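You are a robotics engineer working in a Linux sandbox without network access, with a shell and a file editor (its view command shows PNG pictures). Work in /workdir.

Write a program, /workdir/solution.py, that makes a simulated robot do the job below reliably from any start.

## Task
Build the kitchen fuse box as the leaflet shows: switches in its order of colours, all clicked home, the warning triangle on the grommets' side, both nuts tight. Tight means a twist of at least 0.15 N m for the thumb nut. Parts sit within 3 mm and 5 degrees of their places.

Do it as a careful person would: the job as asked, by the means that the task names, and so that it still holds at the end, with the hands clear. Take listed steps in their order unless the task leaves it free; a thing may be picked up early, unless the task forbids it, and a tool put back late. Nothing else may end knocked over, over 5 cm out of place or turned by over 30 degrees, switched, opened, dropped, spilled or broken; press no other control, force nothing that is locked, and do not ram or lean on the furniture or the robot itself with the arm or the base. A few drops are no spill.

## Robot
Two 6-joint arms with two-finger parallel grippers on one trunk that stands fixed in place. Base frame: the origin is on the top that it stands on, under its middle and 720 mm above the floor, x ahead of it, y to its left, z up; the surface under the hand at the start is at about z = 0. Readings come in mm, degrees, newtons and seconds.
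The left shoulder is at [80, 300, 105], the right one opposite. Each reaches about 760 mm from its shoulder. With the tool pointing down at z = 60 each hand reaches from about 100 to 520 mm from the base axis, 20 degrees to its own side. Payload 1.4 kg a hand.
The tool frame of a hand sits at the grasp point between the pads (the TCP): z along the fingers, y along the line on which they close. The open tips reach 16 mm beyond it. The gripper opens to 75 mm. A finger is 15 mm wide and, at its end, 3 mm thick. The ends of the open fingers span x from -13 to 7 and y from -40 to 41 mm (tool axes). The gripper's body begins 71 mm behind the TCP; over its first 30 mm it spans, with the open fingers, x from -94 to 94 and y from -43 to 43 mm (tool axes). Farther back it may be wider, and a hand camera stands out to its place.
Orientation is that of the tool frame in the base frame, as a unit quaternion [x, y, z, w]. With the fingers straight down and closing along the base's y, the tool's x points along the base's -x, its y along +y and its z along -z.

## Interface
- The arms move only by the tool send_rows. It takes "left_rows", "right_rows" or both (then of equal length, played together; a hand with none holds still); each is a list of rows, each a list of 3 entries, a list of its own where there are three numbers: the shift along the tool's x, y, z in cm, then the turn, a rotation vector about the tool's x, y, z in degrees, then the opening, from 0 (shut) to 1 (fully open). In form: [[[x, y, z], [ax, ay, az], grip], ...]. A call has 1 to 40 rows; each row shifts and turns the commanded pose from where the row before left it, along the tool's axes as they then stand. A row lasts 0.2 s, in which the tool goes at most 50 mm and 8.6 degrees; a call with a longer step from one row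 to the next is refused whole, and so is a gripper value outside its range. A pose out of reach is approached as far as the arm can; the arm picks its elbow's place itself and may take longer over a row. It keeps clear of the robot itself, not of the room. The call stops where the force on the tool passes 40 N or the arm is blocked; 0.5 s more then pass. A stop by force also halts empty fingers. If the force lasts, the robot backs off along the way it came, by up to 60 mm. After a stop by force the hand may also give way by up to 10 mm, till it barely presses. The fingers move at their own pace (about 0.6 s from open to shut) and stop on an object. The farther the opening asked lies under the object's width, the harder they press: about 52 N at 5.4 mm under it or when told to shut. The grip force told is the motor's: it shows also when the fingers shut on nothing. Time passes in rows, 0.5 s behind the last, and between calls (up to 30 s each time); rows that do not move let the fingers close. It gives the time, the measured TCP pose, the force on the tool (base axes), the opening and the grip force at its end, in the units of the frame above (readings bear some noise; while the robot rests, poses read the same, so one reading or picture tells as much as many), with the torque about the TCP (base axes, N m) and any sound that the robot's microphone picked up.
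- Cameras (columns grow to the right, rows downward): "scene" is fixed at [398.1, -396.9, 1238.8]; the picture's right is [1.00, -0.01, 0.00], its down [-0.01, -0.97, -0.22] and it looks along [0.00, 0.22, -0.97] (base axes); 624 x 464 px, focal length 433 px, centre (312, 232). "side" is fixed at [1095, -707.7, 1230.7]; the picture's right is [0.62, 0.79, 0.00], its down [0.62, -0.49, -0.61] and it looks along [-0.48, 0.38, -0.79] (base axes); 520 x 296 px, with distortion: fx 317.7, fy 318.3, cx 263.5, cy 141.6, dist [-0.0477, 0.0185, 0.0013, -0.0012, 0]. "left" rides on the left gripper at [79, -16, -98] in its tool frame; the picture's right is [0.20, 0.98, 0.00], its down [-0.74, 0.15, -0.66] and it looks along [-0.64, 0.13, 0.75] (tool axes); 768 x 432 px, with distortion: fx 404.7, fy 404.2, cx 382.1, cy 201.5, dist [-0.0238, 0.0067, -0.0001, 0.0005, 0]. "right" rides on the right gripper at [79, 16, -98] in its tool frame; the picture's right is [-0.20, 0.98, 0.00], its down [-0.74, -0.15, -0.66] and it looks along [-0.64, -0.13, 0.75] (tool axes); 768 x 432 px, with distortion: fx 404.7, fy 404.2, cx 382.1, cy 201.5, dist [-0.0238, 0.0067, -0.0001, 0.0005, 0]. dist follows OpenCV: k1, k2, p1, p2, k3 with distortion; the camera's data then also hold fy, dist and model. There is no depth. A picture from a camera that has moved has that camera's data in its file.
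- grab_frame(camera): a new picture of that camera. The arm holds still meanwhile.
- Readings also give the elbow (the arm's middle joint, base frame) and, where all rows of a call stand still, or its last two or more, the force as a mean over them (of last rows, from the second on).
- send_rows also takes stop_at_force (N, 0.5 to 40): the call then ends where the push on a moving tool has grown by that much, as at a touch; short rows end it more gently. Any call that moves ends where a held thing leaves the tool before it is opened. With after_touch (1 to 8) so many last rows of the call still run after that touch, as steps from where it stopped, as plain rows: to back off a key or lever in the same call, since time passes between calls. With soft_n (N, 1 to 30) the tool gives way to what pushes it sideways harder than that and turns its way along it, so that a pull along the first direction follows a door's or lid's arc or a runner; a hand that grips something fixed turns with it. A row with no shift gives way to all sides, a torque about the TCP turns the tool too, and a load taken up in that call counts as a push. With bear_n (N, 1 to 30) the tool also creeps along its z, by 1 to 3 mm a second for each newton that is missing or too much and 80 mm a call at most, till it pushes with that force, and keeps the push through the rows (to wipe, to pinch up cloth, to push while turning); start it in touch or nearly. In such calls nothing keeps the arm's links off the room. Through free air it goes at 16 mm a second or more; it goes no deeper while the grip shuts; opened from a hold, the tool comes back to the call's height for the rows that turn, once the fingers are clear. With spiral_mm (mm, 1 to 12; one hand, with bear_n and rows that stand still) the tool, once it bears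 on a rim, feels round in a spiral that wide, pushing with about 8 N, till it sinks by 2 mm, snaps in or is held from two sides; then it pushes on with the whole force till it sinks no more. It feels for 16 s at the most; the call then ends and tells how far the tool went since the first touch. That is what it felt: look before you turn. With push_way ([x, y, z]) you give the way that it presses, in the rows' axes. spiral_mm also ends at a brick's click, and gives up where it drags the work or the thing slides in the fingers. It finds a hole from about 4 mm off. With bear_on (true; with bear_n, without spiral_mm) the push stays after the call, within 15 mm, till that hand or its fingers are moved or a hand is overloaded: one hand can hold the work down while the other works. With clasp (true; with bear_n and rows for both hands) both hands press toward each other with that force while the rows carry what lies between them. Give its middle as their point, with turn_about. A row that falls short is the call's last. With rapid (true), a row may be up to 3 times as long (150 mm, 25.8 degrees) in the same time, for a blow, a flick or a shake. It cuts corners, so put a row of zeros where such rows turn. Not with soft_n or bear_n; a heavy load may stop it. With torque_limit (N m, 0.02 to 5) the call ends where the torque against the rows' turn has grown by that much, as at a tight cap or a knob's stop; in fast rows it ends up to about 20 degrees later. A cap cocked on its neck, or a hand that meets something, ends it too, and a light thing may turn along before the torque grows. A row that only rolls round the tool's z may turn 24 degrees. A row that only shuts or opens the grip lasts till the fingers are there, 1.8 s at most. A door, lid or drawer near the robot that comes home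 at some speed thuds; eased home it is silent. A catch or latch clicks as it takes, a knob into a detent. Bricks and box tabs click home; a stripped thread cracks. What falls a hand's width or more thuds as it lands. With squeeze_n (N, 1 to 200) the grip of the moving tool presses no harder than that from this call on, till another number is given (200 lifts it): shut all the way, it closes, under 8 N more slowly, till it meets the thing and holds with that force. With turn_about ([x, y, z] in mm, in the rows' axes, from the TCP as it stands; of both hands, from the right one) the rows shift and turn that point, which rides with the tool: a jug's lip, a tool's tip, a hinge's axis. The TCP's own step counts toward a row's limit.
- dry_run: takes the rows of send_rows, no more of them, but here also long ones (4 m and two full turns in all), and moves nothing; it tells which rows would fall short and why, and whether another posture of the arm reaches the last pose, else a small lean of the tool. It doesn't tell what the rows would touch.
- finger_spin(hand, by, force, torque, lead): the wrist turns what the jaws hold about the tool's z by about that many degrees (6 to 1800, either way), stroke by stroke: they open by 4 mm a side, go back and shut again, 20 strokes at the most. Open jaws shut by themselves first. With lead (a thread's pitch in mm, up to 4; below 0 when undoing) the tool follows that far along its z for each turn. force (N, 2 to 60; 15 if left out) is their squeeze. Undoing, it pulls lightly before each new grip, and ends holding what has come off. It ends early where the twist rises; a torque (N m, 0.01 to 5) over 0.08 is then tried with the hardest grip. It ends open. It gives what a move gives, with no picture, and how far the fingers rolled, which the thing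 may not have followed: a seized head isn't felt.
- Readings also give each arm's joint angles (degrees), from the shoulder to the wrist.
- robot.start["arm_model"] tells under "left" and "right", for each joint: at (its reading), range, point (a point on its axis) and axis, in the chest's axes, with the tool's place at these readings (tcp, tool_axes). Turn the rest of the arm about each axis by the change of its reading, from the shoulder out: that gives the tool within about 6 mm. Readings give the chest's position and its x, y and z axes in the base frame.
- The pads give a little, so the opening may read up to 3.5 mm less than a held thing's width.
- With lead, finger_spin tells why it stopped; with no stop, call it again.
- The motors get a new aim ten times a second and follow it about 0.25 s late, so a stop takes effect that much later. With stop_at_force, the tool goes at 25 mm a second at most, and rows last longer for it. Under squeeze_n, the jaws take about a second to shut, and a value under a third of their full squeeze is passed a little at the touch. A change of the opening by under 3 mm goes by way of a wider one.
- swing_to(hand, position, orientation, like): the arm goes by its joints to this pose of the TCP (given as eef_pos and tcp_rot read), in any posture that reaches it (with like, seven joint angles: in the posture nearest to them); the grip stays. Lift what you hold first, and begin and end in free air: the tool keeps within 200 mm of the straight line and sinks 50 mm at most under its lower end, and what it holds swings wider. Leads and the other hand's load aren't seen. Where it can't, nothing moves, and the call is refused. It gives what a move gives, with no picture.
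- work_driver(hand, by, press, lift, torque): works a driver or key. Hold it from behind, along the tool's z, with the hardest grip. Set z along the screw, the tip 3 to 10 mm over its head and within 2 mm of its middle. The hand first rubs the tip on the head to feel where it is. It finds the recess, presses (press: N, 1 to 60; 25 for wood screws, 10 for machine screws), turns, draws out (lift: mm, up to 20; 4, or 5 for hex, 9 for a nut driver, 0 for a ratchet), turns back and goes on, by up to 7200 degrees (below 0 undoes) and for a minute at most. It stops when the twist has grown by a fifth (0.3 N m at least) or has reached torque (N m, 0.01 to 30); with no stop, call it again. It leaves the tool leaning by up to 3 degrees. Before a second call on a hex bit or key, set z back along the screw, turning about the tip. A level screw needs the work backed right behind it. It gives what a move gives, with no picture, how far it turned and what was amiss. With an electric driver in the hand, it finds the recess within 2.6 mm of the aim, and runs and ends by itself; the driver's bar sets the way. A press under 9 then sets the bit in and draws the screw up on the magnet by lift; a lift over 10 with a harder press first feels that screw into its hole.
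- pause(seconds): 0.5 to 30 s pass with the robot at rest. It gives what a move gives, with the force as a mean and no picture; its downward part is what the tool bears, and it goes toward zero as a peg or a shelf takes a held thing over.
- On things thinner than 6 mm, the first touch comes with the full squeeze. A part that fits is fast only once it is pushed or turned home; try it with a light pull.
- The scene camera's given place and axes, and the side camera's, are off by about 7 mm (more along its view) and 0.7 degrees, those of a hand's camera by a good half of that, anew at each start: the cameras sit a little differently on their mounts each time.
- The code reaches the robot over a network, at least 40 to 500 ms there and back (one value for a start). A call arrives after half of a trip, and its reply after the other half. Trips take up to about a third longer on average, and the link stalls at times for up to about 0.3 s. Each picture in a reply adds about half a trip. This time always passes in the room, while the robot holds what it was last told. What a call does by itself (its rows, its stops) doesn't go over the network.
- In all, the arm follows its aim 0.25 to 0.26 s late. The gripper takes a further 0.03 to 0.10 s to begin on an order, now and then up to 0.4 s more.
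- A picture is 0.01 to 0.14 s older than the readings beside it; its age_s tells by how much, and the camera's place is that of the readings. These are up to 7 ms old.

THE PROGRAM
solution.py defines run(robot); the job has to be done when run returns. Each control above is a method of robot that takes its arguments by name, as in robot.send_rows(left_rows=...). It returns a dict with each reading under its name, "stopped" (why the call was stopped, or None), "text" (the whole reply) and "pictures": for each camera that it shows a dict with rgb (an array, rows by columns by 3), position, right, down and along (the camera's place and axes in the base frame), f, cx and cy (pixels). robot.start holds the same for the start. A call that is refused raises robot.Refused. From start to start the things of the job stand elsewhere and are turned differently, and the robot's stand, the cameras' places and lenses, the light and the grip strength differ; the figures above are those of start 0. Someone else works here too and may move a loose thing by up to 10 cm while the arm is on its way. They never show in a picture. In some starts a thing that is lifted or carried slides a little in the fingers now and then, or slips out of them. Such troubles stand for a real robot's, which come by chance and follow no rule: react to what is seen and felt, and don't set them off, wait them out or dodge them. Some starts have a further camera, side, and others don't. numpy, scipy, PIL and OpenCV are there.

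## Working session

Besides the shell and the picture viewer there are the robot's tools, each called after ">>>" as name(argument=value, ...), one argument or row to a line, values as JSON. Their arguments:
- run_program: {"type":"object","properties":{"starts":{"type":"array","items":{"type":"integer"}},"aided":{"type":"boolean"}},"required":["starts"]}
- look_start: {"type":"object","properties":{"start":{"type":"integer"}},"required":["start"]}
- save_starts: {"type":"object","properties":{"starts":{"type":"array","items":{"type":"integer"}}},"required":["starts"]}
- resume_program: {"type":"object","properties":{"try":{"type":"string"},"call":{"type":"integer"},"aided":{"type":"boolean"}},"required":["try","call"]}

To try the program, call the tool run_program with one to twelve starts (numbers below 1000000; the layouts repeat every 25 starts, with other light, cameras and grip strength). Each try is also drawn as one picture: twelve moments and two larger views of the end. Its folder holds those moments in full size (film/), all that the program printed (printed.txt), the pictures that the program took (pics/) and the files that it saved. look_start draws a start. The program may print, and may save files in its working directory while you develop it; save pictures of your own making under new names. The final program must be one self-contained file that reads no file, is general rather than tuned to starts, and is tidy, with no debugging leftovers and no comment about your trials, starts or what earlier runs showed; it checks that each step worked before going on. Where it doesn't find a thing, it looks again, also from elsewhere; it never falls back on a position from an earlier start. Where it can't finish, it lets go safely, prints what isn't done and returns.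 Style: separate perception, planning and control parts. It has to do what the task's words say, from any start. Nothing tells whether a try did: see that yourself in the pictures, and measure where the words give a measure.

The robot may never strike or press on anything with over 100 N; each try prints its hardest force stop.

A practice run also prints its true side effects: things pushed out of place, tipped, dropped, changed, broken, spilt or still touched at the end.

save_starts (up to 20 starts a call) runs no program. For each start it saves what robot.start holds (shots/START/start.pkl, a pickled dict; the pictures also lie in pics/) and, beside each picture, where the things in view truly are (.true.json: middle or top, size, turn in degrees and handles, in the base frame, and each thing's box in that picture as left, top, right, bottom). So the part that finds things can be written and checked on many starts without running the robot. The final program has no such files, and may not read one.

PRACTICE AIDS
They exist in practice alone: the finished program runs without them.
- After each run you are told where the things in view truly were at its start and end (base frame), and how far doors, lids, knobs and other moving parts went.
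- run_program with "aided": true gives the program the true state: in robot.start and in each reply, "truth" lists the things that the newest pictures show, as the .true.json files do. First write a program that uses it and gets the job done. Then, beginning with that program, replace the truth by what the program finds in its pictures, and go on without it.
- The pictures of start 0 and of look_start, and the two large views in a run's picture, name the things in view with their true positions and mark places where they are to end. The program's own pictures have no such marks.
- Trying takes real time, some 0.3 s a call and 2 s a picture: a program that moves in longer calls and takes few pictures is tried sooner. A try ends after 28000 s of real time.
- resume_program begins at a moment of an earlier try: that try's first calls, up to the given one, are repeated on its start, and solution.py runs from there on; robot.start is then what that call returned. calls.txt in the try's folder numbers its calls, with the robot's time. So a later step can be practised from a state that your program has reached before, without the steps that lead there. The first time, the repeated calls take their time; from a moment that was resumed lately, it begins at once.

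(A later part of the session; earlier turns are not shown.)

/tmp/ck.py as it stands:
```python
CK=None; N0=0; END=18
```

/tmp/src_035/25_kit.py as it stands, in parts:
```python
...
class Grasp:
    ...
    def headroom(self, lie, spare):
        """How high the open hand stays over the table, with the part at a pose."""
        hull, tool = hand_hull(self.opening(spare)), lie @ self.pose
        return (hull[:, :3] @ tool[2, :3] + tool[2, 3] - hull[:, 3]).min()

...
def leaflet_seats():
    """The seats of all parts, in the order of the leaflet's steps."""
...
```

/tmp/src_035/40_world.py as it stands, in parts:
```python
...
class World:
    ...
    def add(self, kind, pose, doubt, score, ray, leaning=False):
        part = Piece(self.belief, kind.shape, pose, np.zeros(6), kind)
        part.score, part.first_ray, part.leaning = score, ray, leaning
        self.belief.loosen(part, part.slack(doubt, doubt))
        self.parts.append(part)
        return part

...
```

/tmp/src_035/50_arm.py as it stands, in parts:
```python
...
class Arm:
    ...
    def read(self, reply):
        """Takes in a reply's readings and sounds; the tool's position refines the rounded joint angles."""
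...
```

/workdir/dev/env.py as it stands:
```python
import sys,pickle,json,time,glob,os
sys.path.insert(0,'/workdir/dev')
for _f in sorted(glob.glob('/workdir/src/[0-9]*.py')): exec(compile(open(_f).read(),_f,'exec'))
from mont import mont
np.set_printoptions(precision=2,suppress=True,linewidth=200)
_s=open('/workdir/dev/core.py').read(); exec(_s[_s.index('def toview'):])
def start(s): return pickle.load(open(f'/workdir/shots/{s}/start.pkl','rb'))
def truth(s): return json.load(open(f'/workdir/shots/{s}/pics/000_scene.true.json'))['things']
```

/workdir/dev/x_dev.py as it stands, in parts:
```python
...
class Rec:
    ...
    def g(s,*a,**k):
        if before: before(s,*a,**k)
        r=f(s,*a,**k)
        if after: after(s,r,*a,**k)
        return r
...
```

```bash
cd /workdir; cat src/60_skills.py
```

```text
# ======================================================================================================
# Control: skills of one hand
# ======================================================================================================


class Worker:
    """One arm that looks, takes, carries and fits parts."""

    PROBES = np.array([(0, 0), (0, 0), (0.8, 0.6), (-0.8, -0.6), (0.6, -0.9), (-0.6, 0.9)])
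    RUNNING_SQUEEZE = 15
    SPIRAL = np.array([shift(*(0.7 + step / 20) * np.array([np.cos(step / 2), np.sin(step / 2)])) for step in range(38)])
    SLACK_TWIST = 0.18
    TIGHT_TWIST = 0.32

    def __init__(self, world, hand):
        self.world, self.hand, self.arm = world, hand, Arm(world.robot, hand)
        self.load, self.grasp = None, None

    # Going and looking

    def travel(self, goals):
        """Goes by a free path to the first of the postures to which there is one."""
        opening = round(self.grasp.width if self.load else self.arm.grip * FULL_OPENING)
        balls = hand_hull(opening, 6)
        if self.load:
            balls = np.vstack([balls, skin_balls(self.load.shape, self.load.local)])
        for goal in [goal for goal in goals if goal is not None][:3]:
            path = find_path(self.hand, self.world.space(self.load), balls, opening, goal)
            if path is not None:
                self.arm.follow(path)
                return self.arm.regain_aim()
        raise Trouble('there is no free path')

    def park(self):
        goals = [PARKED + [more, 0, 0, 0, 0, 0] for more in (0, 15, -15)]
        if min(np.abs(goal - self.hand.joints).max() for goal in goals) > 5:
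            self.travel(goals)

    def narrow(self):
        """Brings the empty fingers together, so that they hide less of the camera's picture."""
        if self.hand.opening > 8:
            self.arm.set_grip(5)

    def face(self, points, distance, near=None, used=()):
        """Goes to where the camera sees some points well, close to a posture and off the places used."""
        near = self.hand.joints if near is None else near
        self.travel(viewpoints(self.hand, round(self.arm.grip * FULL_OPENING), self.world.space(), self.world.things(), points, distance, near, used))

    def look(self):
        view = self.world.look(self.hand)
        for landmark in self.world.landmarks:
            self.world.refine(view, landmark)
        return view

    def calibrate(self):
        """Learns the joints' offsets from views of the box from three sides; tells whether the box is there."""
        box, used, seen = self.world.box, [], 0
        self.narrow()
        for _ in range(7):
            self.face(upper_points(box), 300, used=used)
            view = self.world.look(self.hand)
            used.append(view.pose[:3, 3])
            guess = find_box(view, self.world.screens(box), box.pose)
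            seen += guess is not None and self.world.refine(view, box, guess).good
            if seen == 3:
                break
        return seen > 1

    def check_loose(self, part):
        """Makes sure that a loose part is about where it is thought to be, and checks on its neighbours."""
        self.world.belief.loosen(part, part.slack(1.5, 2))
        if part not in Review(self.world, self.look()).confirmed:
            raise Trouble(f'the {part.kind.name} is not seen where it was')

    def watch(self):
        """Looks at the held part and what lies round it; tells whether the part is seen in the fingers."""
        return self.world.track_held(self.look(), self.load).good

    def inspect(self, seat):
        """Looks at a part in the box, and from a second side if it seems off its seat; tells whether it is seen there."""
        part, used, seen = seat.part, [], 0
        if seat.home:
            part.local = shift(*-seat.miss(part.local)[:3]) @ part.local
        self.world.belief.reset(part, spreads(1.5, 1.5, 1.5, 1.5))
        for _ in range(3):
            self.face(upper_points(part), 220, used=used)
            view = self.look()
            used.append(view.pose[:3, 3])
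            seen += self.world.track(view, part, covariance(spreads(4, 4, 5, 5))).good
            if seen == 2 or seen and (seat.home or seat.takes(part.local, 2, 2, 4)):
                break
        return seen > 0

    # Taking and leaving

    def holds(self, grasp):
        return max(grasp.width - 4.5, 1) < self.hand.opening < grasp.width + 2

    def take(self, part, grasp, failures=()):
        """Grips a loose part; it is looked at from other places than the failures'."""
        self.face(upper_points(part), 220, leaned(self.hand, part.pose @ grasp.pose @ grasp.back), failures)
        part.question()
        self.check_loose(part)
        spare, crowded = fingers_spare(self.world.space(part), part.pose, grasp)
        if np.isinf(crowded):
            raise Trouble(f'there is no room for the fingers at the {part.kind.name}')
        self.arm.grip = grasp.opening(spare) / FULL_OPENING
        self.travel([leaned(self.hand, part.pose @ grasp.pose @ grasp.back, 15)])
        self.check_loose(part)
        self.arm.settle(part.pose @ grasp.pose @ grasp.back, PAD, spreads(1.3, 4, 2, 2), 3)
        self.arm.straight(part.pose @ grasp.pose, 5)
        self.arm.settle(part.pose @ grasp.pose, PAD, spreads(0.9, 1, 1.2, 1.5), 4)
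        self.arm.set_grip(0)
        if not self.holds(grasp):
            self.arm.set_grip(grasp.opening(spare))
            self.arm.straight(self.hand.pose @ grasp.back, learn=False)
            self.world.belief.loosen(part, part.slack(4, 8))
            raise Trouble(f'the fingers missed the {part.kind.name}')
        self.world.attach(part, self.hand, grasp.square)
        self.load, self.grasp = part, grasp.square
        self.arm.burden = Arm.NO_BURDEN if grasp.weak else (part.kind.weight, apply(part.local, part.shape.middle))

    @property
    def hold(self):
        """The grasp as it has come to be."""
        return Grasp(inverse(self.load.local), self.grasp.width, back=self.grasp.back)

    def tool_for(self, pose):
        """The tool's pose that gives the held part a pose."""
        return pose @ inverse(self.load.local)

    def lift(self):
        """Raises the held part straight up till it is free."""
        rises = np.array([shift(z=z) for z in range(10, 71, 10)])
        room = self.world.space(self.load).clearance(rises @ self.load.pose, skin_balls(self.load.shape))
        self.arm.straight(rises[np.argmax(room > 3)] @ self.hand.pose, learn=False)

    def let_go(self, opening, way):
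        """Opens the fingers a little and draws them back to a pose."""
        self.arm.set_grip(opening)
        self.load, self.grasp, self.arm.burden = None, None, Arm.NO_BURDEN
        self.arm.straight(way, learn=False)

    def leave(self):
        """Lets go of the held part, which rests on the table."""
        part, grasp = self.load, self.hold
        self.world.put_down(part)
        self.let_go(grasp.opening(fingers_spare(self.world.space(part), part.pose, grasp)[0]), self.hand.pose @ grasp.back)

    def set_down(self, place):
        """Carries the held part to a place on the table and leaves it there."""
        part = self.load
        self.lift()
        self.travel([leaned(self.hand, self.tool_for(shift(z=20) @ place), 15)])
        self.watch()
        self.arm.settle(self.tool_for(LIFT @ place), part.local[:3, 3], spreads(4, 3, 1, 3), 3)
        self.arm.straight(self.tool_for(shift(z=-1) @ place), 3, False)
        self.arm.push(self.tool_for(place), 3, apply(part.local, part.shape.middle))
        self.arm.relax()
        if apply(part.pose, part.shape.corners)[:, 2].min() > 6:
            raise Trouble(f'something lies under the {part.kind.name}')
        self.leave()

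    def drag(self, place):
        """Slides the held part over the table to a place and leaves it there."""
        self.arm.straight(shift(z=1) @ self.tool_for(place), 5, False)
        self.leave()

    def abandon(self):
        """Lowers the held part onto whatever lies under it, and lets go."""
        falls = np.array([shift(z=-z) for z in range(0, 200, 2)])
        room = Space(self.world.things(self.load)).clearance(falls @ self.load.pose, skin_balls(self.load.shape))
        with contextlib.suppress(Trouble):
            self.arm.straight(falls[np.argmax(room < 1)] @ self.hand.pose, 4, False)
        self.world.forget(self.load)
        self.let_go(self.grasp.opening(LOOSE), shift(z=25) @ self.hand.pose)

    def recover(self):
        """Frees the hand after a trouble; gives the part, if any, that has left its fingers."""
        lost = None
        if self.arm.grip == 0:
            self.arm.set_grip(0)
            if self.load and not self.holds(self.grasp):
                lost, self.load, self.grasp, self.arm.burden = self.load, None, None, Arm.NO_BURDEN
            if not self.load and self.hand.opening > 1:
                self.arm.set_grip(self.hand.opening + LOOSE)
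        if not self.load and self.world.space(lost).clearance(self.hand.pose[None], hand_hull(round(self.hand.opening)))[0] < 8:
            with contextlib.suppress(Trouble):
                self.arm.straight(shift(z=20) @ self.hand.pose, learn=False)
        return lost

    # Fitting

    def miss(self, seat, part):
        """The twist by which a part is thought to be off its seat."""
        return seat.miss(inverse(self.world.box.pose) @ part.pose)

    def height(self, seat, part):
        return self.miss(seat, part)[2]

    def insert(self, seat, target):
        """Carries the held part to its seat, where it is to have the target pose, and fits it.

        If it does not go in, or strays and does not click, it is tried again a little to the side and against its drift.
        """
        def tool(offset):
            return self.tool_for(self.world.box.pose @ offset @ target)

        def check(offset):
            if gap(self.hand.pose, tool(offset))[0] > 25:
                raise Trouble(f'something is in the way of the {part.kind.name}')
            if not self.watch():
                raise Trouble(f'the {part.kind.name} is not seen in the fingers')
            if seat_room(self.world.space(part), seat, tool(np.eye(4)), self.grasp.width) < -1.5:
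                raise Trouble(f'the {part.kind.name} has slid too far in the fingers')

        part, drift = self.load, np.zeros(2)
        if seat.way == 'screw':
            target = inverse(self.world.box.pose) @ self.nut_stroke(seat, inverse(part.local))[1] @ part.local
        self.lift()
        self.travel([leaned(self.hand, tool(seat.entry[0]), 15)])
        check(seat.entry[0])
        for count, probe in enumerate(self.PROBES):
            aside, since = shift(*probe - drift), len(self.arm.sounds)
            self.arm.straight(tool(aside @ seat.entry[-1]), 4)
            check(seat.entry[-1])
            if self.arm.settle(tool(aside @ seat.entry[-1]), part.local[:3, 3], spreads(0.5, 1.5, 0.7, 0.7)) > 15:
                raise Trouble(f'the {part.kind.name} cannot be brought over its seat')
            went_in = (self.start_thread if seat.way == 'screw' else self.drive)(seat, tool(aside))
            miss = self.miss(seat, part)[:2]
            strayed = seat.way == 'click' and not self.arm.sounds[since:] and np.linalg.norm(miss) > 1.6 and count < 3
            if went_in and not strayed:
                self.world.put_in(part)
                seat.part = part
                self.let_go(self.grasp.opening(LOOSE + 1), shift(z=18) @ self.hand.pose)
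                seat.home = seat.way == 'click' and self.arm.clicked(since)
                return
            drift = np.clip(drift + 0.5 * np.clip(miss - probe, -2, 2), -1.5, 1.5) * (seat.way != 'screw')
        self.arm.straight(tool(seat.entry[0]), 4, False)
        raise Trouble(f'the {part.kind.name} does not go in')

    def bear_down(self, seat, pose, point, height, forces):
        """Goes to a pose of the tool and pushes ever harder, till there is a click or the height shows that it is of no use."""
        since = len(self.arm.sounds)
        self.arm.straight(pose, 2.5, False)
        with contextlib.suppress(Trouble):
            for force in forces:
                if self.arm.clicked(since) or (force > 8 and (height() > seat.catch or seat.way == 'slide' and height() < 0.8)):
                    break
                self.arm.push(shift(z=max(height(), 0) - 1) @ pose, force, point)
        self.arm.relax()
        return 'snap' in self.arm.sounds[since:]

    def drive(self, seat, tool):
        """Lowers the held part into its seat and pushes it home; tells whether it went in."""
        snapped = self.bear_down(seat, tool, self.load.local[:3, 3], lambda: self.height(seat, self.load), (4, 8, 12, 17))
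        return snapped or self.watch() and self.height(seat, self.load) < seat.catch

    def press(self, seat, attitude):
        """Presses a part that is in its seat home, with the tips of the shut fingers."""
        def tool(height):
            return shift(*apply(seat.part.pose, seat.spot) + [0, 0, height]) @ attitude @ shift(*-FINGERTIP)

        since = len(self.arm.sounds)
        self.arm.set_grip(0)
        self.travel([leaned(self.hand, tool(14), 15)])
        self.world.refine(self.look(), seat.part)
        self.arm.settle(tool(8), FINGERTIP, spreads(1, 2, 3, 4), 4)
        self.bear_down(seat, tool(-1), FINGERTIP, lambda: 1.0, (4, 8, 12, 17, 23))
        self.arm.straight(tool(20), learn=False)
        seat.home = self.arm.clicked(since)

    # Screwing

    def nut_stroke(self, seat, grip):
        """The tool's poses for a stroke on a nut at the height of its seat."""
        poses = stroke(self.hand, self.world.space(self.load, seat.part), self.world.box.pose @ seat.pose, grip)
        if len(poses) < 5:
            raise Trouble('there is no room to turn the nut')
        return poses

    def start_thread(self, seat, tool):
        """Sets the held nut on its stud, feeling round for it if need be, and gives it a first turn; tells whether it is on."""
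        nut, point = self.load, self.load.local[:3, 3]
        self.arm.straight(shift(z=5) @ tool, 2.5, False)
        if self.height(seat, nut) > seat.catch:
            self.arm.sweep(shift(z=self.height(seat, nut) - 2) @ self.SPIRAL @ tool, 3, point)
        self.arm.push(shift(z=self.height(seat, nut) - 1) @ tool, 3, point)
        height = self.height(seat, nut)
        if height > seat.catch:
            return False
        self.arm.set_grip(0, self.RUNNING_SQUEEZE)
        self.arm.sweep(shift(z=height - 0.5) @ self.nut_stroke(seat, inverse(nut.local)), 3, point)
        self.arm.relax()
        return True

    def resists(self):
        """Turns the gripped nut on in small steps; tells whether the twist against it stays high."""
        twists = []
        for _ in range(7):
            twists.append(self.arm.sweep([about(apply(self.hand.pose, PAD), turn('z', -3.2)) @ self.hand.pose], 1, PAD))
            if len(twists) > 1 and max(twists[-2:]) < self.SLACK_TWIST:
                break
            if len(twists) > 2 and min(twists[-3:]) > self.TIGHT_TWIST:
                return True
        return False

    def measure(self, seat):
        """Looks how high a nut stands on its stud."""
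        self.world.belief.loosen(seat.part, np.r_[0.3, 0.3, 1.5, 0, 0, 0])
        if not self.world.refine(self.look(), seat.part).good:
            raise Trouble('the nut is not seen on its stud')

    def tighten(self, seat, grasp):
        """Runs a nut down stroke by stroke with a light grip, and tries its twist with the hardest grip after each."""
        nut, poses = seat.part, self.nut_stroke(seat, grasp.pose)
        nut.local = shift(z=self.height(seat, nut)) @ seat.pose
        self.world.belief.reset(nut, spreads(0.6, 1.5, 0.5, 1))
        self.arm.grip = NUT_OPENING / FULL_OPENING
        self.travel([leaned(self.hand, shift(z=self.height(seat, nut) + 18) @ poses[0], 15)])
        for count in range(3600 // (STROKE_STEP * (len(poses) - 3)) + 4):
            if count % 3 == 0:
                self.measure(seat)
                poses = self.nut_stroke(seat, grasp.pose)
            level = shift(z=max(self.height(seat, nut), 0)) @ poses
            self.arm.straight(level[0], 4, False)
            self.arm.settle(level[0], PAD, spreads(1.8, 2, 3, 6), 2)
            self.arm.set_grip(0, self.RUNNING_SQUEEZE)
            with contextlib.suppress(Trouble):
                self.arm.sweep(level[:-3], 2, PAD)
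            self.arm.relax()
            self.arm.set_grip(0)
            tight = self.holds(grasp) and self.resists()
            self.arm.relax()
            self.arm.set_grip(NUT_OPENING)
            if tight:
                self.arm.straight(shift(z=20) @ self.hand.pose, learn=False)
                self.measure(seat)
                seat.home = self.height(seat, nut) < 5
                return
            self.arm.follow(self.hand.readings_for(shift(z=2) @ level[-4::-1]), False)
            self.arm.regain_aim()
        raise Trouble('the nut does not get tight')
```

```bash
cd /workdir; cat src/70_job.py; cat dev/ck.py
```

```text
# ======================================================================================================
# The job
# ======================================================================================================


class Job:
    """Finds the box and the parts, then fills the seats in the leaflet's order."""

    PATIENCE = 14
    SEAT_TIME = 1500

    def __init__(self, robot):
        self.seats = leaflet_seats()
        self.kinds = list(dict.fromkeys(seat.kind for seat in self.seats))
        self.world = World(robot, self.kinds + [kind.holder for kind in self.kinds if kind.holder])
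        self.workers = {hand: Worker(self.world, hand) for hand in self.world.hands}
        self.active = self.workers[self.world.hands[0]]
        self.overhead = [name for name in ('scene', 'side') if name in robot.start['pictures']]
        self.done, self.given_up, self.failed, self.failed_views, self.presses = [], [], [], [], 0

    def worker(self, hand):
        """The worker for a hand, with the other arm out of its way."""
        if self.active.hand is not hand:
            self.active.park()
            self.active = self.workers[hand]
        return self.active

    def worker_near(self, point):
        """The worker whose arm stands nearer to a point, with some liking for the one at work."""
        return self.worker(min(self.workers, key=lambda hand: np.linalg.norm(hand.model.base - point) - 150 * (hand is self.active.hand)))

    # Finding things

    def overviews(self):
        """Views of the middle of the table: from the fixed cameras, then from each hand."""
        for name in self.overhead:
            yield self.world.view(name)
        for hand, y in itertools.product(self.workers, (0, 150, -150)):
            self.worker(hand).face(np.array([[330.0, y, 20]]), 400)
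            yield self.world.look(hand)

    def locate_box(self):
        """Finds the box in an overview, and has both hands confirm it from close by."""
        world = self.world
        for view in self.overviews():
            pose = find_box(view, view.arms + world.fixtures)
            if pose is not None:
                world.box = Piece(world.belief, base_shape(), pose, on_table(pose, 30, 5))
                world.refine(view, world.box)
                if all(self.worker(hand).calibrate() for hand in self.workers):
                    return
                world.belief.remove(world.box)
                world.box = None
        raise Trouble('the box is not to be seen')

    def survey(self, kinds, looks):
        """Looks over the table till all parts of the kinds are found and proven, or the looks are used up."""
        ground, near = Ground(self.world), (self.world.spills or [self.world.box.middle])[-1]
        ground.take_in(self.world.view('scene'))
        for _ in range(looks):
            if not self.world.unsure(kinds):
                break
            points = ground.next_target(near)
            near = points.mean(0)
            try:
                worker = self.worker_near(near)
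                worker.narrow()
                worker.face(points, 320, used=[view.pose[:3, 3] for view in ground.views])
            except SETBACKS:
                self.active.recover()
            view = self.active.look()
            Review(self.world, view, ground.views)
            ground.take_in(view)
        self.given_up = self.world.unsure(self.kinds)
        return ground

    def prepare(self):
        self.world.fences = [UNSURVEYED]
        for worker in self.workers.values():
            worker.park()
        self.locate_box()
        self.active.park()
        view = self.world.view('scene')
        self.world.refine(view, self.world.box)
        self.world.scenery = find_stands(view, self.world.box.pose, view.arms + self.world.things())
        self.world.fences = self.survey(self.kinds, 36).fences()
        self.world.surveyed = True

    # Bringing parts to their seats

    def transfer(self, part, held=None):
        seat = next(seat for seat in self.seats if seat.kind is part.kind and not seat.part)
        return Transfer(self.world.hands, self.world.space(part), self.world.box.pose, seat, self.failed, held)

    def way_clearing(self, part):
        """The move that puts aside a neighbour which keeps a part from being taken, alone or with others; and that neighbour."""
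        others = [other for other in self.world.loose() if other is not part and other.kind.grasps]
        others = sorted(others, key=lambda other: np.linalg.norm(other.middle - part.middle))[:4]

        def frees(*removed):
            transfer = self.transfer(part)
            transfer.space = self.world.space(part, *removed)
            return transfer.first_move(part.pose) is not None

        if frees(*others):
            for other in itertools.chain(filter(frees, others), others):
                move = self.transfer(other).aside_move(other.pose, part.middle)
                if move:
                    return move, other
        self.world.unsettle(part.middle)
        raise Trouble(f'there is no way to take the {part.kind.name}')

    def next_move(self, seat):
        """The best move toward filling a seat, and the part that it is for."""
        unsure = self.world.unsure(self.kinds)
        self.given_up = [kind for kind in self.given_up if kind in unsure]
        if len(unsure) > len(self.given_up):
            self.survey([kind for kind in unsure if kind not in self.given_up], 7)
        if not self.world.loose(seat.kind):
            self.survey([seat.kind], 20)
        self.world.lift_fences()
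        parts = self.world.loose(seat.kind)
        if not parts:
            raise Trouble(f'the {seat.kind.name} is not to be found')
        options = [option for option in ((self.transfer(part).first_move(part.pose), part) for part in parts) if option[0]]
        return min(options, key=lambda option: option[0].cost) if options else self.way_clearing(parts[0])

    def bring(self, seat):
        """Makes one move with the part in hand, or else with the part that is to be taken next."""
        worker = self.active
        if worker.load:
            moves = (self.transfer(worker.load, held).onward_move(worker.hand) for held in (worker.hold, copy.copy(worker.grasp)))
            move = next(filter(None, moves), None)
            if move is None:
                raise Trouble(f'there is no place to set the {worker.load.kind.name} down')
        else:
            move, part = self.next_move(seat)
            worker = self.worker(move.hand)
        try:
            if not worker.load:
                worker.take(part, move.grasp, self.failed_views)
            if move.way == 'seat':
                worker.insert(seat, move.target)
            else:
                (worker.drag if move.way == 'drag' else worker.set_down)(move.target)
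        except Trouble:
            self.failed.append(move)
            self.failed_views.append(worker.hand.camera.pose[:3, 3])
            raise

    def press(self, seat):
        spot = apply(seat.part.pose, seat.spot)
        for hand in sorted(self.workers, key=lambda hand: hand is not self.active.hand):
            attitude = pressing_attitude(hand, self.world.space(), spot)
            if attitude is not None:
                self.presses += 1
                return self.worker(hand).press(seat, attitude)
        raise Trouble(f'the {seat.kind.name} cannot be pressed on')

    def secure(self, seat):
        """Checks the part in a seat and presses or turns it home, or gives it up; tells whether it sits as it should."""
        part, seen = seat.part, self.active.inspect(seat)
        if seat.home:
            return True
        if not seen:
            seat.part = None
            self.world.forget(part)
            raise Trouble(f'the {seat.kind.name} is not seen in its seat')
        if seat.way == 'screw' and seat.takes(part.local, 6, 17, 12):
            hand, grasp = turning_hold(self.world.hands, self.world.space(part), seat.kind, self.world.box.pose @ seat.pose)
            self.worker(hand).tighten(seat, grasp)
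            return seat.home
        if not seat.takes(part.local, 3, seat.catch + 1.5, 8) or self.presses > 2:
            seat.part, self.presses = None, 0
            self.world.take_out(part)
            raise Trouble(f'the {seat.kind.name} sits badly')
        if seat.way == 'slide' and seat.takes(part.local, 3, 2, 8) or self.presses > 1 and seat.takes(part.local, 1.6, 2, 8):
            return True
        self.press(seat)
        return False

    def press_again(self):
        """Presses on the parts that click, the latest first, till the one that has popped out is home again."""
        for seat in [seat for seat in self.done[::-1] if seat.way == 'click']:
            try:
                self.press(seat)
                if seat.home:
                    return
            except SETBACKS:
                self.active.recover()

    def recover(self, seat):
        """Frees the hand; a part that it has lost is looked for in its seat if it was close to that, or else on the table."""
        lost = self.active.recover()
        if lost and lost.kind is seat.kind and np.linalg.norm(seat.miss(inverse(self.world.box.pose) @ lost.pose)[:3]) < 15:
            self.world.put_in(lost)
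            seat.part = lost
        elif lost:
            self.world.forget(lost)
            self.world.unsettle(lost.middle)

    def fill(self, seat):
        """Fills a seat, with a limited number of moves and within a limited time."""
        self.failed, self.failed_views, self.presses = [], [], 0
        deadline = self.active.arm.reply['t'] + self.SEAT_TIME
        for worker in self.workers.values():
            worker.arm.sounds.clear()
        for _ in range(self.PATIENCE):
            try:
                if not seat.part:
                    self.bring(seat)
                elif self.secure(seat):
                    return self.done.append(seat)
            except SETBACKS as trouble:
                print(f'Trying again, as {trouble}.')
                self.recover(seat)
                if self.active.arm.reply['t'] > deadline:
                    break
        raise Trouble(f'the {seat.kind.name} could not be fitted')

    def build(self, seat):
        """Fills a seat, and sees to it if another part was heard to pop out meanwhile."""
        self.fill(seat)
        sounds = [sound for worker in self.workers.values() for sound in worker.arm.sounds]
        if 'pop' in sounds and sounds.count('snap') - sounds.count('pop') < seat.home:
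            self.press_again()

    def finish(self):
        """Sets down what is still held, takes the hands clear and tells what is not done."""
        for attempt in range(5):
            try:
                if self.active.load and attempt < 3:
                    self.bring(None)
                elif self.active.load:
                    self.active.abandon()
                self.active.park()
                break
            except SETBACKS:
                self.active.recover()
        undone = [seat.kind.name for seat in self.seats if seat not in self.done]
        print('Not done: ' + ', '.join(undone) + '.' if undone else 'The fuse box is built.')


def run(robot):
    job = Job(robot)
    try:
        job.prepare()
        for seat in job.seats:
            job.build(seat)
    except SETBACKS as trouble:
        print(f'Stopped, as {trouble}.')
    job.finish()
exec(open('/workdir/dev/env.py').read())
exec(open('/workdir/dev/x_dev.py').read())
import types
def loadck(f):
    class U(pickle.Unpickler): pass
    return load(open(f,'rb').read(),None)
```

```bash
cd /workdir; cat src/20_models.py; sed -n 1,80p src/45_space.py
```

```text
# ======================================================================================================
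# Models of the parts and of the hand
#
# A part's origin is the middle of its underside. In the box's frame x runs along the rail, from the
# main switch to the last breaker, and y points from the grommets to the bars.
# ======================================================================================================

WOOD = (190, 155, 120)
PALE_WOOD = (228, 192, 142)
DARK_WOOD = (135, 108, 84)
BROWN = (95, 70, 38)
SHADOW = (38, 27, 18)
WHITE = (250, 240, 236)
GREY = (190, 186, 191)
STEEL = (105, 102, 104)
SLATE = (88, 86, 94)
BLACK = (48, 46, 47)
PITCH_BLACK = (12, 11, 11)
GLASS = (143, 127, 110)
NICKEL = (170, 160, 150)
BRASS = (152, 113, 54)
COPPER = (135, 66, 33)
TEAL = (55, 155, 162)
RED = (215, 48, 42)
ORANGE = (262, 132, 50)
YELLOW = (262, 200, 55)
GREEN = (85, 165, 88)
DEEP_GREEN = (52, 120, 54)
BLUE = (60, 103, 205)
DEEP_BLUE = (34, 72, 165)
PURPLE = (126, 73, 180)
PALETTE = (WOOD, BRASS, COPPER, WHITE, GREY, SLATE, BLACK, TEAL, RED, ORANGE, YELLOW, GREEN, DEEP_GREEN, BLUE, DEEP_BLUE, PURPLE)

FLOOR = 15.0
RAIL = 18.6
WALL_TOP = 36.0
POCKETS = ((-25.0, 64.0), (55.0, 64.0))
NOTCHES = ((-55.0, -83.5), (0.0, -83.5))
STUDS = ((-85.0, 64.0), (85.0, -64.0))
STUD_TOP = 99.0
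SHOULDER = 48.0
NOSE_TOP = 72.5
SOCKET_Y = -35.1
COVER_TOP = 51.0
COLLAR_TOP = 67.5
NUT_HEIGHT = 16.3


def decal(xs, ys, height, colour):
    return block(xs, ys, (height, height + 0.1), colour)


def base_shape():
    span = (FLOOR, WALL_TOP)
    solids = [block(both(113), both(94.5), (0, 12), DARK_WOOD), block(both(105), both(85), (12, FLOOR), GREY),
              block(both(105), (82, 85), span, GREY), block(both(90.5), both(11.8), (FLOOR, FLOOR + 1), STEEL)]
    cuts = [-105] + [x + side for x, _ in NOTCHES for side in both(12.6)] + [105]
    solids += [block(cuts[i:i + 2], (-85, -82), span, GREY) for i in (0, 2, 4)]
    for side in (-1, 1):
        stop = [(side * x, z) for x, z in ((90.5, FLOOR), (98.3, FLOOR), (98.3, 45), (92.2, 45), (90.5, 40))]
        solids += [block((side * 102, side * 105), both(85), span, GREY), prism('y', stop, *both(21), BLACK),
                   block(both(90.5), (side * 11.8, side * 18), (FLOOR, 22.2), STEEL)]
    for centre in STUDS:
        solids += [cylinder(centre, 6.1, (FLOOR, 85), GREY), cylinder(centre, 2.9, (85, STUD_TOP), BRASS, sides=8)]
    for (x, y), colour in zip(POCKETS, (DEEP_BLUE, DEEP_GREEN)):
        solids.append(decal((x - 30.7, x + 30.7), (y - 7.8, y + 7.8), FLOOR, colour))
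        for side in (-1, 1):
            solids += [block((x - 32.7, x + 32.7), (y + side * 7.8, y + side * 9.8), (FLOOR, 21), GREY),
                       block((x + side * 30.7, x + side * 32.7), (y - 7.8, y + 7.8), (FLOOR, 21), GREY)]
    return Shape(solids, 4)


def module_body(poles):
    xs = both(9 * poles - 0.3)
    solids = [block(xs, both(41), (6, SHOULDER), WHITE), block(xs, (-41, -18), (0, 6), WHITE), block(xs, (18, 41), (0, 6), WHITE)]
    for x in 18 * (np.arange(poles) - (poles - 1) / 2):
        solids += [cylinder((x, y), 3.6, (SHOULDER, SHOULDER + 0.1), SLATE, sides=8) for y in (-27.6, 32.1)]
        solids.append(decal((x - 4.5, x + 4.5), (SOCKET_Y - 2.6, SOCKET_Y + 2.6), SHOULDER, STEEL))
    return solids


def switch_shape(colour, poles=1):
    half = 9 * poles - 0.3
    return Shape(module_body(poles) + [
        block(both(half), both(22.5), (SHOULDER, NOSE_TOP), WHITE),
        decal(both(half - 0.5), (15.5, 21.4), NOSE_TOP, colour),
        decal(both(half - 1.8), (-18.7, -1), NOSE_TOP, BLACK),
        block(both(half - 1.8), (-17, -8.5), (NOSE_TOP, 79.5), colour)])


def surge_base_shape():
    solids = module_body(1)
    for side in (-1, 1):
        clip = [(side * y, z) for y, z in ((19.5, SHOULDER), (22.7, SHOULDER), (22.7, 57), (21, 57), (19.5, 53.5))]
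        solids += [prism('x', clip, *both(8.7), WHITE), decal(both(3), (side * 9, side * 11), SHOULDER, COPPER)]
    return Shape(solids)


def cartridge_shape():
    return Shape([block(both(8.5), both(19), (0, 24), TEAL), decal(both(4.1), both(5.1), 24, WHITE)], 2)


def bar_shape(colour):
    screws = [cylinder((9 * (i - 2.5), 0), 2.8, (22.2, 22.3), NICKEL, sides=8) for i in range(6)]
    return Shape([block(both(30), both(7), (0, 16), colour), block(both(27), both(3.9), (16, 22.2), BRASS)] + screws, 2)


def grommet_shape():
    cheeks = [block(both(15.9), (side * 2.05, side * 6.45), (0, 20.3), BLACK) for side in (-1, 1)]
    return Shape(cheeks + [block(both(11.8), both(2.05), (0, 20.3), BLACK)], 2)


def comb_shape():
    tooth = np.array([(-3, 8.8), (3, 8.8), (3, 1.8), (1.1, 0), (-1.1, 0), (-3, 1.8)])
    teeth = [prism('y', tooth + (18 * (i - 2.5), 0), *both(0.7), COPPER) for i in range(6)]
    return Shape([block(both(52.7), both(4.6), (8.8, 13.5), SLATE), block(both(9.8), both(4.8), (13.5, 25.6), SLATE)] + teeth, 2)


def cover_shape():
    top, inner = (COVER_TOP - 2, COVER_TOP), (90.2, 23.8)
    solids = [prism('z', [(-58, -78), (-25.5, -78), (-41.8, -49)], COVER_TOP, COVER_TOP + 0.1, YELLOW)]
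    solids += [cylinder(centre, 4, (COVER_TOP, COVER_TOP + 0.1), STEEL) for centre in STUDS]
    for side in (-1, 1):
        solids += [block(both(104.8), (side * inner[1], side * 85), top, WHITE),
                   block((side * inner[0], side * 104.8), both(inner[1]), top, WHITE),
                   block(both(104.8), (side * 82.5, side * 85), (0, top[0]), WHITE),
                   block((side * 102.3, side * 104.8), both(85), (0, top[0]), WHITE),
                   block(both(93.6), (side * inner[1], side * 27.2), (COVER_TOP, COLLAR_TOP), WHITE),
                   block((side * inner[0], side * 93.6), both(inner[1]), (COVER_TOP, COLLAR_TOP), WHITE)]
    return Shape(solids, 4)


def nut_shape():
    return Shape([cylinder((0, 0), 12.45, (4.9, NUT_HEIGHT), BLACK, sides=20), cylinder((0, 0), 8.1, (0, 4.9), BLACK),
                  cylinder((0, 0), 3.3, (NUT_HEIGHT, NUT_HEIGHT + 0.1), PITCH_BLACK)], 2)


def window_shape():
    return Shape([block(both(94.6), both(27.1), (4.5, 6.7), GLASS), block(both(19.2), both(5.1), (6.7, 17.5), GREY)])


def holder_shape(top=11.9):
    solids = [decal(both(53.5), both(2), top, SHADOW)]
    for side in (-1, 1):
        for xs, ys in ((both(59.5), (side * 2, side * 14)), ((side * 53.5, side * 59.5), both(2))):
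            solids += [block(xs, ys, (0, top), BROWN), decal(xs, ys, top, PALE_WOOD)]
    return Shape(solids)


def stand_shape(slope=35, width=420, length=297):
    """A leaflet on its sloping stand; the origin is the middle of its lower edge and it rises along y."""
    depth, height = length * np.cos(np.radians(slope)), length * np.sin(np.radians(slope))
    return Shape([prism('x', [(0, 0), (depth, height - 4), (depth - 2, height), (-2, 4)], *both(width / 2), WHITE),
                  prism('x', [(6, 0), (depth, 0), (depth, height - 8)], *both(width / 2 - 12), WHITE, sharp=False)], 8)


def along(start, end):
    """A pose at one point whose z points to another."""
    way = unit(end - start)
    across = unit(np.cross(way, [0.3, 0.9, 0.1]))
    return frame([across, np.cross(way, across), way], start)


def rod(start, end, radius):
    """A round bar between two points, as a thing."""
    return Thing(Shape([cylinder((0, 0), radius, (0, np.linalg.norm(end - start)), SLATE, sides=8)]), along(start, end))


# A finger's sections in the tool's frame: z, its back and front edge's x, and its inner and outer face's distance from the pad.
FINGER = np.array([(-66.9, -81.2, 6.3, 3, 26), (-48.7, -62.6, 6.4, 3.1, 22.7), (-7.6, -24.8, 6.6, 0.3, 5.7),
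                   (4.8, -13.9, 6.6, -0.2, 4.2), (14.8, -4.5, 6.7, -0.2, 2.1)])
TIP = 15.7
PAD = np.array([0.0, 0.0, 11.5])
FINGERTIP = np.array([1.0, 0.0, TIP])
FULL_OPENING = 75.3


@functools.lru_cache(maxsize=200)
def hand_shape(opening):
    """Fingers and gripper body in the tool's frame, the pads this far apart."""
    solids = [block((-94, 9), both(max(opening / 2 + 36, 48)), (-100, -64), BLACK, sharp=False)]
    for side in (-1, 1):
        rings = [[(x, side * (opening / 2 + y), z) for x, y in rectangle((back, front), (inner, outer))]
                 for z, back, front, inner, outer in FINGER]
        solids += [Solid(b, a, BLACK, sharp=b[0][2] > -40) for a, b in zip(rings, rings[1:])]
    return Shape(solids)


@functools.lru_cache(maxsize=200)
def hand_hull(opening, pitch=3.0):
    """Balls (x, y, z, radius) that cover the hand and its camera, with more room to spare away from the tips."""
    balls = [(88, y, -108, 27) for y in both(17)] + [(45, 0, -120, 25), (-44, 0, -125, 42), (-44, 0, -195, 65)]
    balls += [(x, y, -80, 19) for x in np.linspace(-80, -4, 5) for y in np.linspace(-34, 34, 4)]
    balls += [(x, side * (opening / 2 + y), -56, 11) for x in (-85, -72) for side in (-1, 1) for y in (5, 17)]
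    z = TIP
    while z > FINGER[0, 0] - 5:
        back, front, inner, outer = (np.interp(z, FINGER[:, 0], column) for column in FINGER.T[1:])
        step = pitch + (16 - z) / 10
        spare = np.clip((4 - z) * 0.07, 0, 4)
        balls += [(x, side * (opening / 2 + y), z, spare) for side in (-1, 1) for y in (max(inner, spare), outer)
                  for x in np.linspace(back, front, int((front - back) / step) + 2)]
        z -= step
    return np.array(balls)


# ======================================================================================================
# Planning: free space and paths
# ======================================================================================================


class Space:
    """The table and the things on it, as obstacles."""

    FAR = 30.0

    def __init__(self, things):
        self.things = []
        for thing in things:
            corners = apply(thing.pose, thing.shape.corners)
            self.things.append((thing.shape, inverse(thing.pose).astype(np.float32), corners.min(0), corners.max(0)))

    def room(self, centres, radii, table=True):
        """For each set of balls, with centres given as sets by 3 by balls, the least distance from the obstacles."""
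        centres, radii = centres.astype(np.float32), radii.astype(np.float32)
        lows, highs = (centres - radii).min(2), (centres + radii).max(2)
        result = np.minimum(lows[:, 2], self.FAR) if table else np.full(len(centres), self.FAR, np.float32)
        for shape, inward, low, high in self.things:
            near = np.flatnonzero(np.maximum(lows - high, low - highs).max(1) < result)
            if len(near):
                local = inward[:3, :3] @ centres[near] + inward[:3, 3:]
                middle, half = (v[:, None].astype(np.float32) for v in (shape.middle, shape.high - shape.middle))
                rows, which = np.nonzero((np.abs(local - middle) - half).max(1) - radii < result[near, None])
                if len(rows):
                    np.minimum.at(result, near[rows], shape.distance(local[rows, :, which]) - radii[which])
        return result.astype(float)

    def clearance(self, poses, balls, table=True):
        """For each pose, the least distance from the obstacles of balls (x, y, z, radius) that ride with it."""
        columns = np.vstack([balls.T[:3], np.ones(len(balls))], dtype=np.float32)
        return self.room(poses[:, :3].astype(np.float32) @ columns, balls[:, 3], table)


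PARKED = np.array([-55, -20, 92, 72, 90, 0.0])
LINK_RADII = np.array([42, 42, 52, 48, 42, 42, 42, 45.0])


def link_centres(points):
    """Centres of balls that cover the upper arm and the forearm, from the points on the joints' axes."""
    return np.stack([points[..., joint, :] + share * (points[..., joint + 1, :] - points[..., joint, :])
                     for joint, shares in ((1, (0.5, 0.75, 1)), (2, (0.2, 0.4, 0.6, 0.8, 1))) for share in shares], -2)


def from_rod(centres, start, end):
    along = (end - start)[..., None, :]
    share = np.clip(((centres - start[..., None, :]) * along).sum(-1) / (along ** 2).sum(-1), 0, 1)
    return np.linalg.norm(centres - start[..., None, :] - share[..., None] * along, axis=-1)


def body_clearance(model, joints, opening):
    """For an array of postures, about how far the arm is from its own body, the mast and the other arm when parked."""
    tool, points, _ = model.chain(joints)
    # A ball is x, y, z, radius and the share of the opening by which it moves along y.
    pairs = [(1, 10, 6, 12, 0.5), (-10, 2, -44, 26, 0.5), (-8, 43, -55, 30, 0), (-66, 40, -64, 34, 0)]
    balls = np.array([(x, side * y, z, radius, side * share) for x, y, z, radius, share in pairs for side in (-1, 1)]
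                     + [(-37, 0, -123, 38, 0), (81, 17 if model.side == 'right' else -17, -110, 27, 0)])
    centres = apply(tool, balls[:, :3]) + (np.reshape(opening, (-1, 1)) * balls[:, 4])[..., None] * tool[:, None, :3, 1]
    plates = [np.linalg.norm(np.maximum(np.abs(centres - model.base * [1, side, 1] + [3, 0, 0]) - [32, 104, 54], 0), axis=-1) for side in (1, -1)]
    own = plates + [from_rod(centres, np.array([0, 0, -50.0]), np.array([0, 0, 45.0])) - 45,
                    np.linalg.norm(centres - points[:, 1:2], axis=-1) - 40, from_rod(centres, points[:, 1], points[:, 2]) - 28]
    centres, radii = np.concatenate([centres, points[:, 4:], link_centres(points)], 1), np.r_[balls[:, 3], 45, 45, LINK_RADII]
    other = model.chain(PARKED)[1] * [1, -1, 1]
    foreign = [np.linalg.norm(centres[..., :2], axis=-1) - 20] + [from_rod(centres, *other[i:i + 2]) - 60 for i in (1, 2)]
    return np.minimum((np.min(own, 0) - balls[:, 3]).min(1), (np.min(foreign, 0) - radii).min(1))


def strain(hand, poses, opening):
    """For an array of tool poses, a cost that grows near the joints' limits and the robot's body; inf beyond them."""
    joints = hand.readings_for(poses)
    leeway = hand.model.leeway(joints)
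    cost = np.full(leeway.shape, np.inf)
    reached = (leeway > 2.5) & (joints[..., 2] > 14)
    body = body_clearance(hand.model, joints[reached], np.broadcast_to(opening, cost.shape)[reached])
    stretch = np.maximum(45 - joints[reached][:, 2], 0) / 20
    cost[reached] = np.where(body > 8, (np.maximum(9 - leeway[reached], 0) / 4) ** 2 + (np.maximum(24 - body, 0) / 8) ** 2 + stretch, np.inf)
```

```bash
cd /workdir; export OMP_NUM_THREADS=1 OPENBLAS_NUM_THREADS=1; cat > /tmp/chain.py <<'E'
exec(open('/workdir/dev/ck.py').read())
seen=set()
for s in leaflet_seats():
    k=s.kind
    if k.name in seen or len(k.rests)<2: continue
    seen.add(k.name)
    print('==',k.name,len(k.grasps))
    def ok(g,rest): 
        return g.headroom(rest,13)>0.4
    rests=k.lies
    names=[tuple(np.round(r[2,:3]).astype(int)) for r in rests]
    for i,a in enumerate(rests):
        print('  up',names[i],'usable',sum(ok(g,a) for g in k.grasps),'seat',sum(ok(g,a) and g.slant<62 for g in k.grasps),'shared',{names[j]:sum(ok(g,a) and ok(g,b) for g in k.grasps) for j,b in enumerate(rests) if names[j]!=names[i]})
E
python /tmp/chain.py 2>&1 | sed 's/np.int64//g'
```

```text
== blue neutral bar 204
  up ((0), (0), (1)) usable 64 seat 64 shared {((0), (1), (0)): (0), ((0), (-1), (0)): (0), ((0), (0), (-1)): (0)}
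  up ((0), (0), (1)) usable 64 seat 64 shared {((0), (1), (0)): (0), ((0), (-1), (0)): (0), ((0), (0), (-1)): (0)}
  up ((0), (1), (0)) usable 32 seat 3 shared {((0), (0), (1)): (0), ((0), (-1), (0)): (0), ((0), (0), (-1)): (0)}
  up ((0), (-1), (0)) usable 32 seat 3 shared {((0), (0), (1)): (0), ((0), (1), (0)): (0), ((0), (0), (-1)): (0)}
  up ((0), (0), (-1)) usable 32 seat 0 shared {((0), (0), (1)): (0), ((0), (1), (0)): (0), ((0), (-1), (0)): (0)}
  up ((0), (0), (-1)) usable 32 seat 0 shared {((0), (0), (1)): (0), ((0), (1), (0)): (0), ((0), (-1), (0)): (0)}
== green earth bar 204
  up ((0), (0), (1)) usable 64 seat 64 shared {((0), (1), (0)): (0), ((0), (-1), (0)): (0), ((0), (0), (-1)): (0)}
  up ((0), (0), (1)) usable 64 seat 64 shared {((0), (1), (0)): (0), ((0), (-1), (0)): (0), ((0), (0), (-1)): (0)}
  up ((0), (1), (0)) usable 32 seat 3 shared {((0), (0), (1)): (0), ((0), (-1), (0)): (0), ((0), (0), (-1)): (0)}
  up ((0), (-1), (0)) usable 32 seat 3 shared {((0), (0), (1)): (0), ((0), (1), (0)): (0), ((0), (0), (-1)): (0)}
  up ((0), (0), (-1)) usable 32 seat 0 shared {((0), (0), (1)): (0), ((0), (1), (0)): (0), ((0), (-1), (0)): (0)}
  up ((0), (0), (-1)) usable 32 seat 0 shared {((0), (0), (1)): (0), ((0), (1), (0)): (0), ((0), (-1), (0)): (0)}
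== cable grommet 172
  up ((0), (0), (1)) usable 32 seat 32 shared {((0), (1), (0)): (0), ((0), (-1), (0)): (0), ((-1), (0), (0)): (0), ((1), (0), (0)): (0)}
  up ((0), (0), (1)) usable 32 seat 32 shared {((0), (1), (0)): (0), ((0), (-1), (0)): (0), ((-1), (0), (0)): (0), ((1), (0), (0)): (0)}
  up ((0), (1), (0)) usable 32 seat 3 shared {((0), (0), (1)): (0), ((0), (-1), (0)): (0), ((-1), (0), (0)): (0), ((1), (0), (0)): (0)}
  up ((0), (-1), (0)) usable 32 seat 3 shared {((0), (0), (1)): (0), ((0), (1), (0)): (0), ((-1), (0), (0)): (0), ((1), (0), (0)): (0)}
  up ((-1), (0), (0)) usable 32 seat 3 shared {((0), (0), (1)): (0), ((0), (1), (0)): (0), ((0), (-1), (0)): (0), ((1), (0), (0)): (0)}
  up ((1), (0), (0)) usable 32 seat 3 shared {((0), (0), (1)): (0), ((0), (1), (0)): (0), ((0), (-1), (0)): (0), ((-1), (0), (0)): (0)}
== red main switch 306
  up ((0), (0), (1)) usable 204 seat 176 shared {((-1), (0), (0)): (32), ((1), (0), (0)): (32)}
  up ((-1), (0), (0)) usable 75 seat 20 shared {((0), (0), (1)): (32), ((1), (0), (0)): (0)}
  up ((1), (0), (0)) usable 75 seat 20 shared {((0), (0), (1)): (32), ((-1), (0), (0)): (0)}
== surge protector base 166
  up ((0), (0), (1)) usable 86 seat 86 shared {((-1), (0), (0)): (9), ((1), (0), (0)): (9)}
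  up ((-1), (0), (0)) usable 40 seat 9 shared {((0), (0), (1)): (9), ((1), (0), (0)): (0)}
  up ((1), (0), (0)) usable 40 seat 9 shared {((0), (0), (1)): (9), ((-1), (0), (0)): (0)}
== black leakage switch 306
  up ((0), (0), (1)) usable 204 seat 176 shared {((-1), (0), (0)): (32), ((1), (0), (0)): (32)}
  up ((-1), (0), (0)) usable 75 seat 20 shared {((0), (0), (1)): (32), ((1), (0), (0)): (0)}
  up ((1), (0), (0)) usable 75 seat 20 shared {((0), (0), (1)): (32), ((-1), (0), (0)): (0)}
== purple breaker 326
  up ((0), (0), (1)) usable 204 seat 176 shared {((-1), (0), (0)): (30), ((1), (0), (0)): (30)}
  up ((-1), (0), (0)) usable 83 seat 18 shared {((0), (0), (1)): (30), ((1), (0), (0)): (0)}
  up ((1), (0), (0)) usable 83 seat 18 shared {((0), (0), (1)): (30), ((-1), (0), (0)): (0)}
== blue breaker 326
  up ((0), (0), (1)) usable 204 seat 176 shared {((-1), (0), (0)): (30), ((1), (0), (0)): (30)}
  up ((-1), (0), (0)) usable 83 seat 18 shared {((0), (0), (1)): (30), ((1), (0), (0)): (0)}
  up ((1), (0), (0)) usable 83 seat 18 shared {((0), (0), (1)): (30), ((-1), (0), (0)): (0)}
== yellow breaker 326
  up ((0), (0), (1)) usable 204 seat 176 shared {((-1), (0), (0)): (30), ((1), (0), (0)): (30)}
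  up ((-1), (0), (0)) usable 83 seat 18 shared {((0), (0), (1)): (30), ((1), (0), (0)): (0)}
  up ((1), (0), (0)) usable 83 seat 18 shared {((0), (0), (1)): (30), ((-1), (0), (0)): (0)}
== orange breaker 326
  up ((0), (0), (1)) usable 204 seat 176 shared {((-1), (0), (0)): (30), ((1), (0), (0)): (30)}
  up ((-1), (0), (0)) usable 83 seat 18 shared {((0), (0), (1)): (30), ((1), (0), (0)): (0)}
  up ((1), (0), (0)) usable 83 seat 18 shared {((0), (0), (1)): (30), ((-1), (0), (0)): (0)}
== green breaker 326
  up ((0), (0), (1)) usable 204 seat 176 shared {((-1), (0), (0)): (30), ((1), (0), (0)): (30)}
  up ((-1), (0), (0)) usable 83 seat 18 shared {((0), (0), (1)): (30), ((1), (0), (0)): (0)}
  up ((1), (0), (0)) usable 83 seat 18 shared {((0), (0), (1)): (30), ((-1), (0), (0)): (0)}
== busbar comb 274
  up ((0), (0), (1)) usable 54 seat 54 shared {((0), (1), (0)): (0), ((0), (-1), (0)): (0)}
  up ((0), (0), (1)) usable 54 seat 54 shared {((0), (1), (0)): (0), ((0), (-1), (0)): (0)}
  up ((0), (1), (0)) usable 86 seat 10 shared {((0), (0), (1)): (0), ((0), (-1), (0)): (0)}
  up ((0), (-1), (0)) usable 86 seat 10 shared {((0), (0), (1)): (0), ((0), (1), (0)): (0)}
== surge cartridge 276
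  up ((0), (0), (1)) usable 116 seat 116 shared {((-1), (0), (0)): (0), ((1), (0), (0)): (0), ((0), (1), (0)): (0), ((0), (-1), (0)): (0), ((0), (0), (-1)): (0)}
  up ((0), (0), (1)) usable 116 seat 116 shared {((-1), (0), (0)): (0), ((1), (0), (0)): (0), ((0), (1), (0)): (0), ((0), (-1), (0)): (0), ((0), (0), (-1)): (0)}
  up ((-1), (0), (0)) usable 32 seat 3 shared {((0), (0), (1)): (0), ((1), (0), (0)): (0), ((0), (1), (0)): (0), ((0), (-1), (0)): (0), ((0), (0), (-1)): (0)}
  up ((1), (0), (0)) usable 32 seat 3 shared {((0), (0), (1)): (0), ((-1), (0), (0)): (0), ((0), (1), (0)): (0), ((0), (-1), (0)): (0), ((0), (0), (-1)): (0)}
  up ((0), (1), (0)) usable 32 seat 3 shared {((0), (0), (1)): (0), ((-1), (0), (0)): (0), ((1), (0), (0)): (0), ((0), (-1), (0)): (0), ((0), (0), (-1)): (0)}
  up ((0), (-1), (0)) usable 32 seat 3 shared {((0), (0), (1)): (0), ((-1), (0), (0)): (0), ((1), (0), (0)): (0), ((0), (1), (0)): (0), ((0), (0), (-1)): (0)}
  up ((0), (0), (-1)) usable 32 seat 0 shared {((0), (0), (1)): (0), ((-1), (0), (0)): (0), ((1), (0), (0)): (0), ((0), (1), (0)): (0), ((0), (-1), (0)): (0)}
  up ((0), (0), (-1)) usable 32 seat 0 shared {((0), (0), (1)): (0), ((-1), (0), (0)): (0), ((1), (0), (0)): (0), ((0), (1), (0)): (0), ((0), (-1), (0)): (0)}
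```

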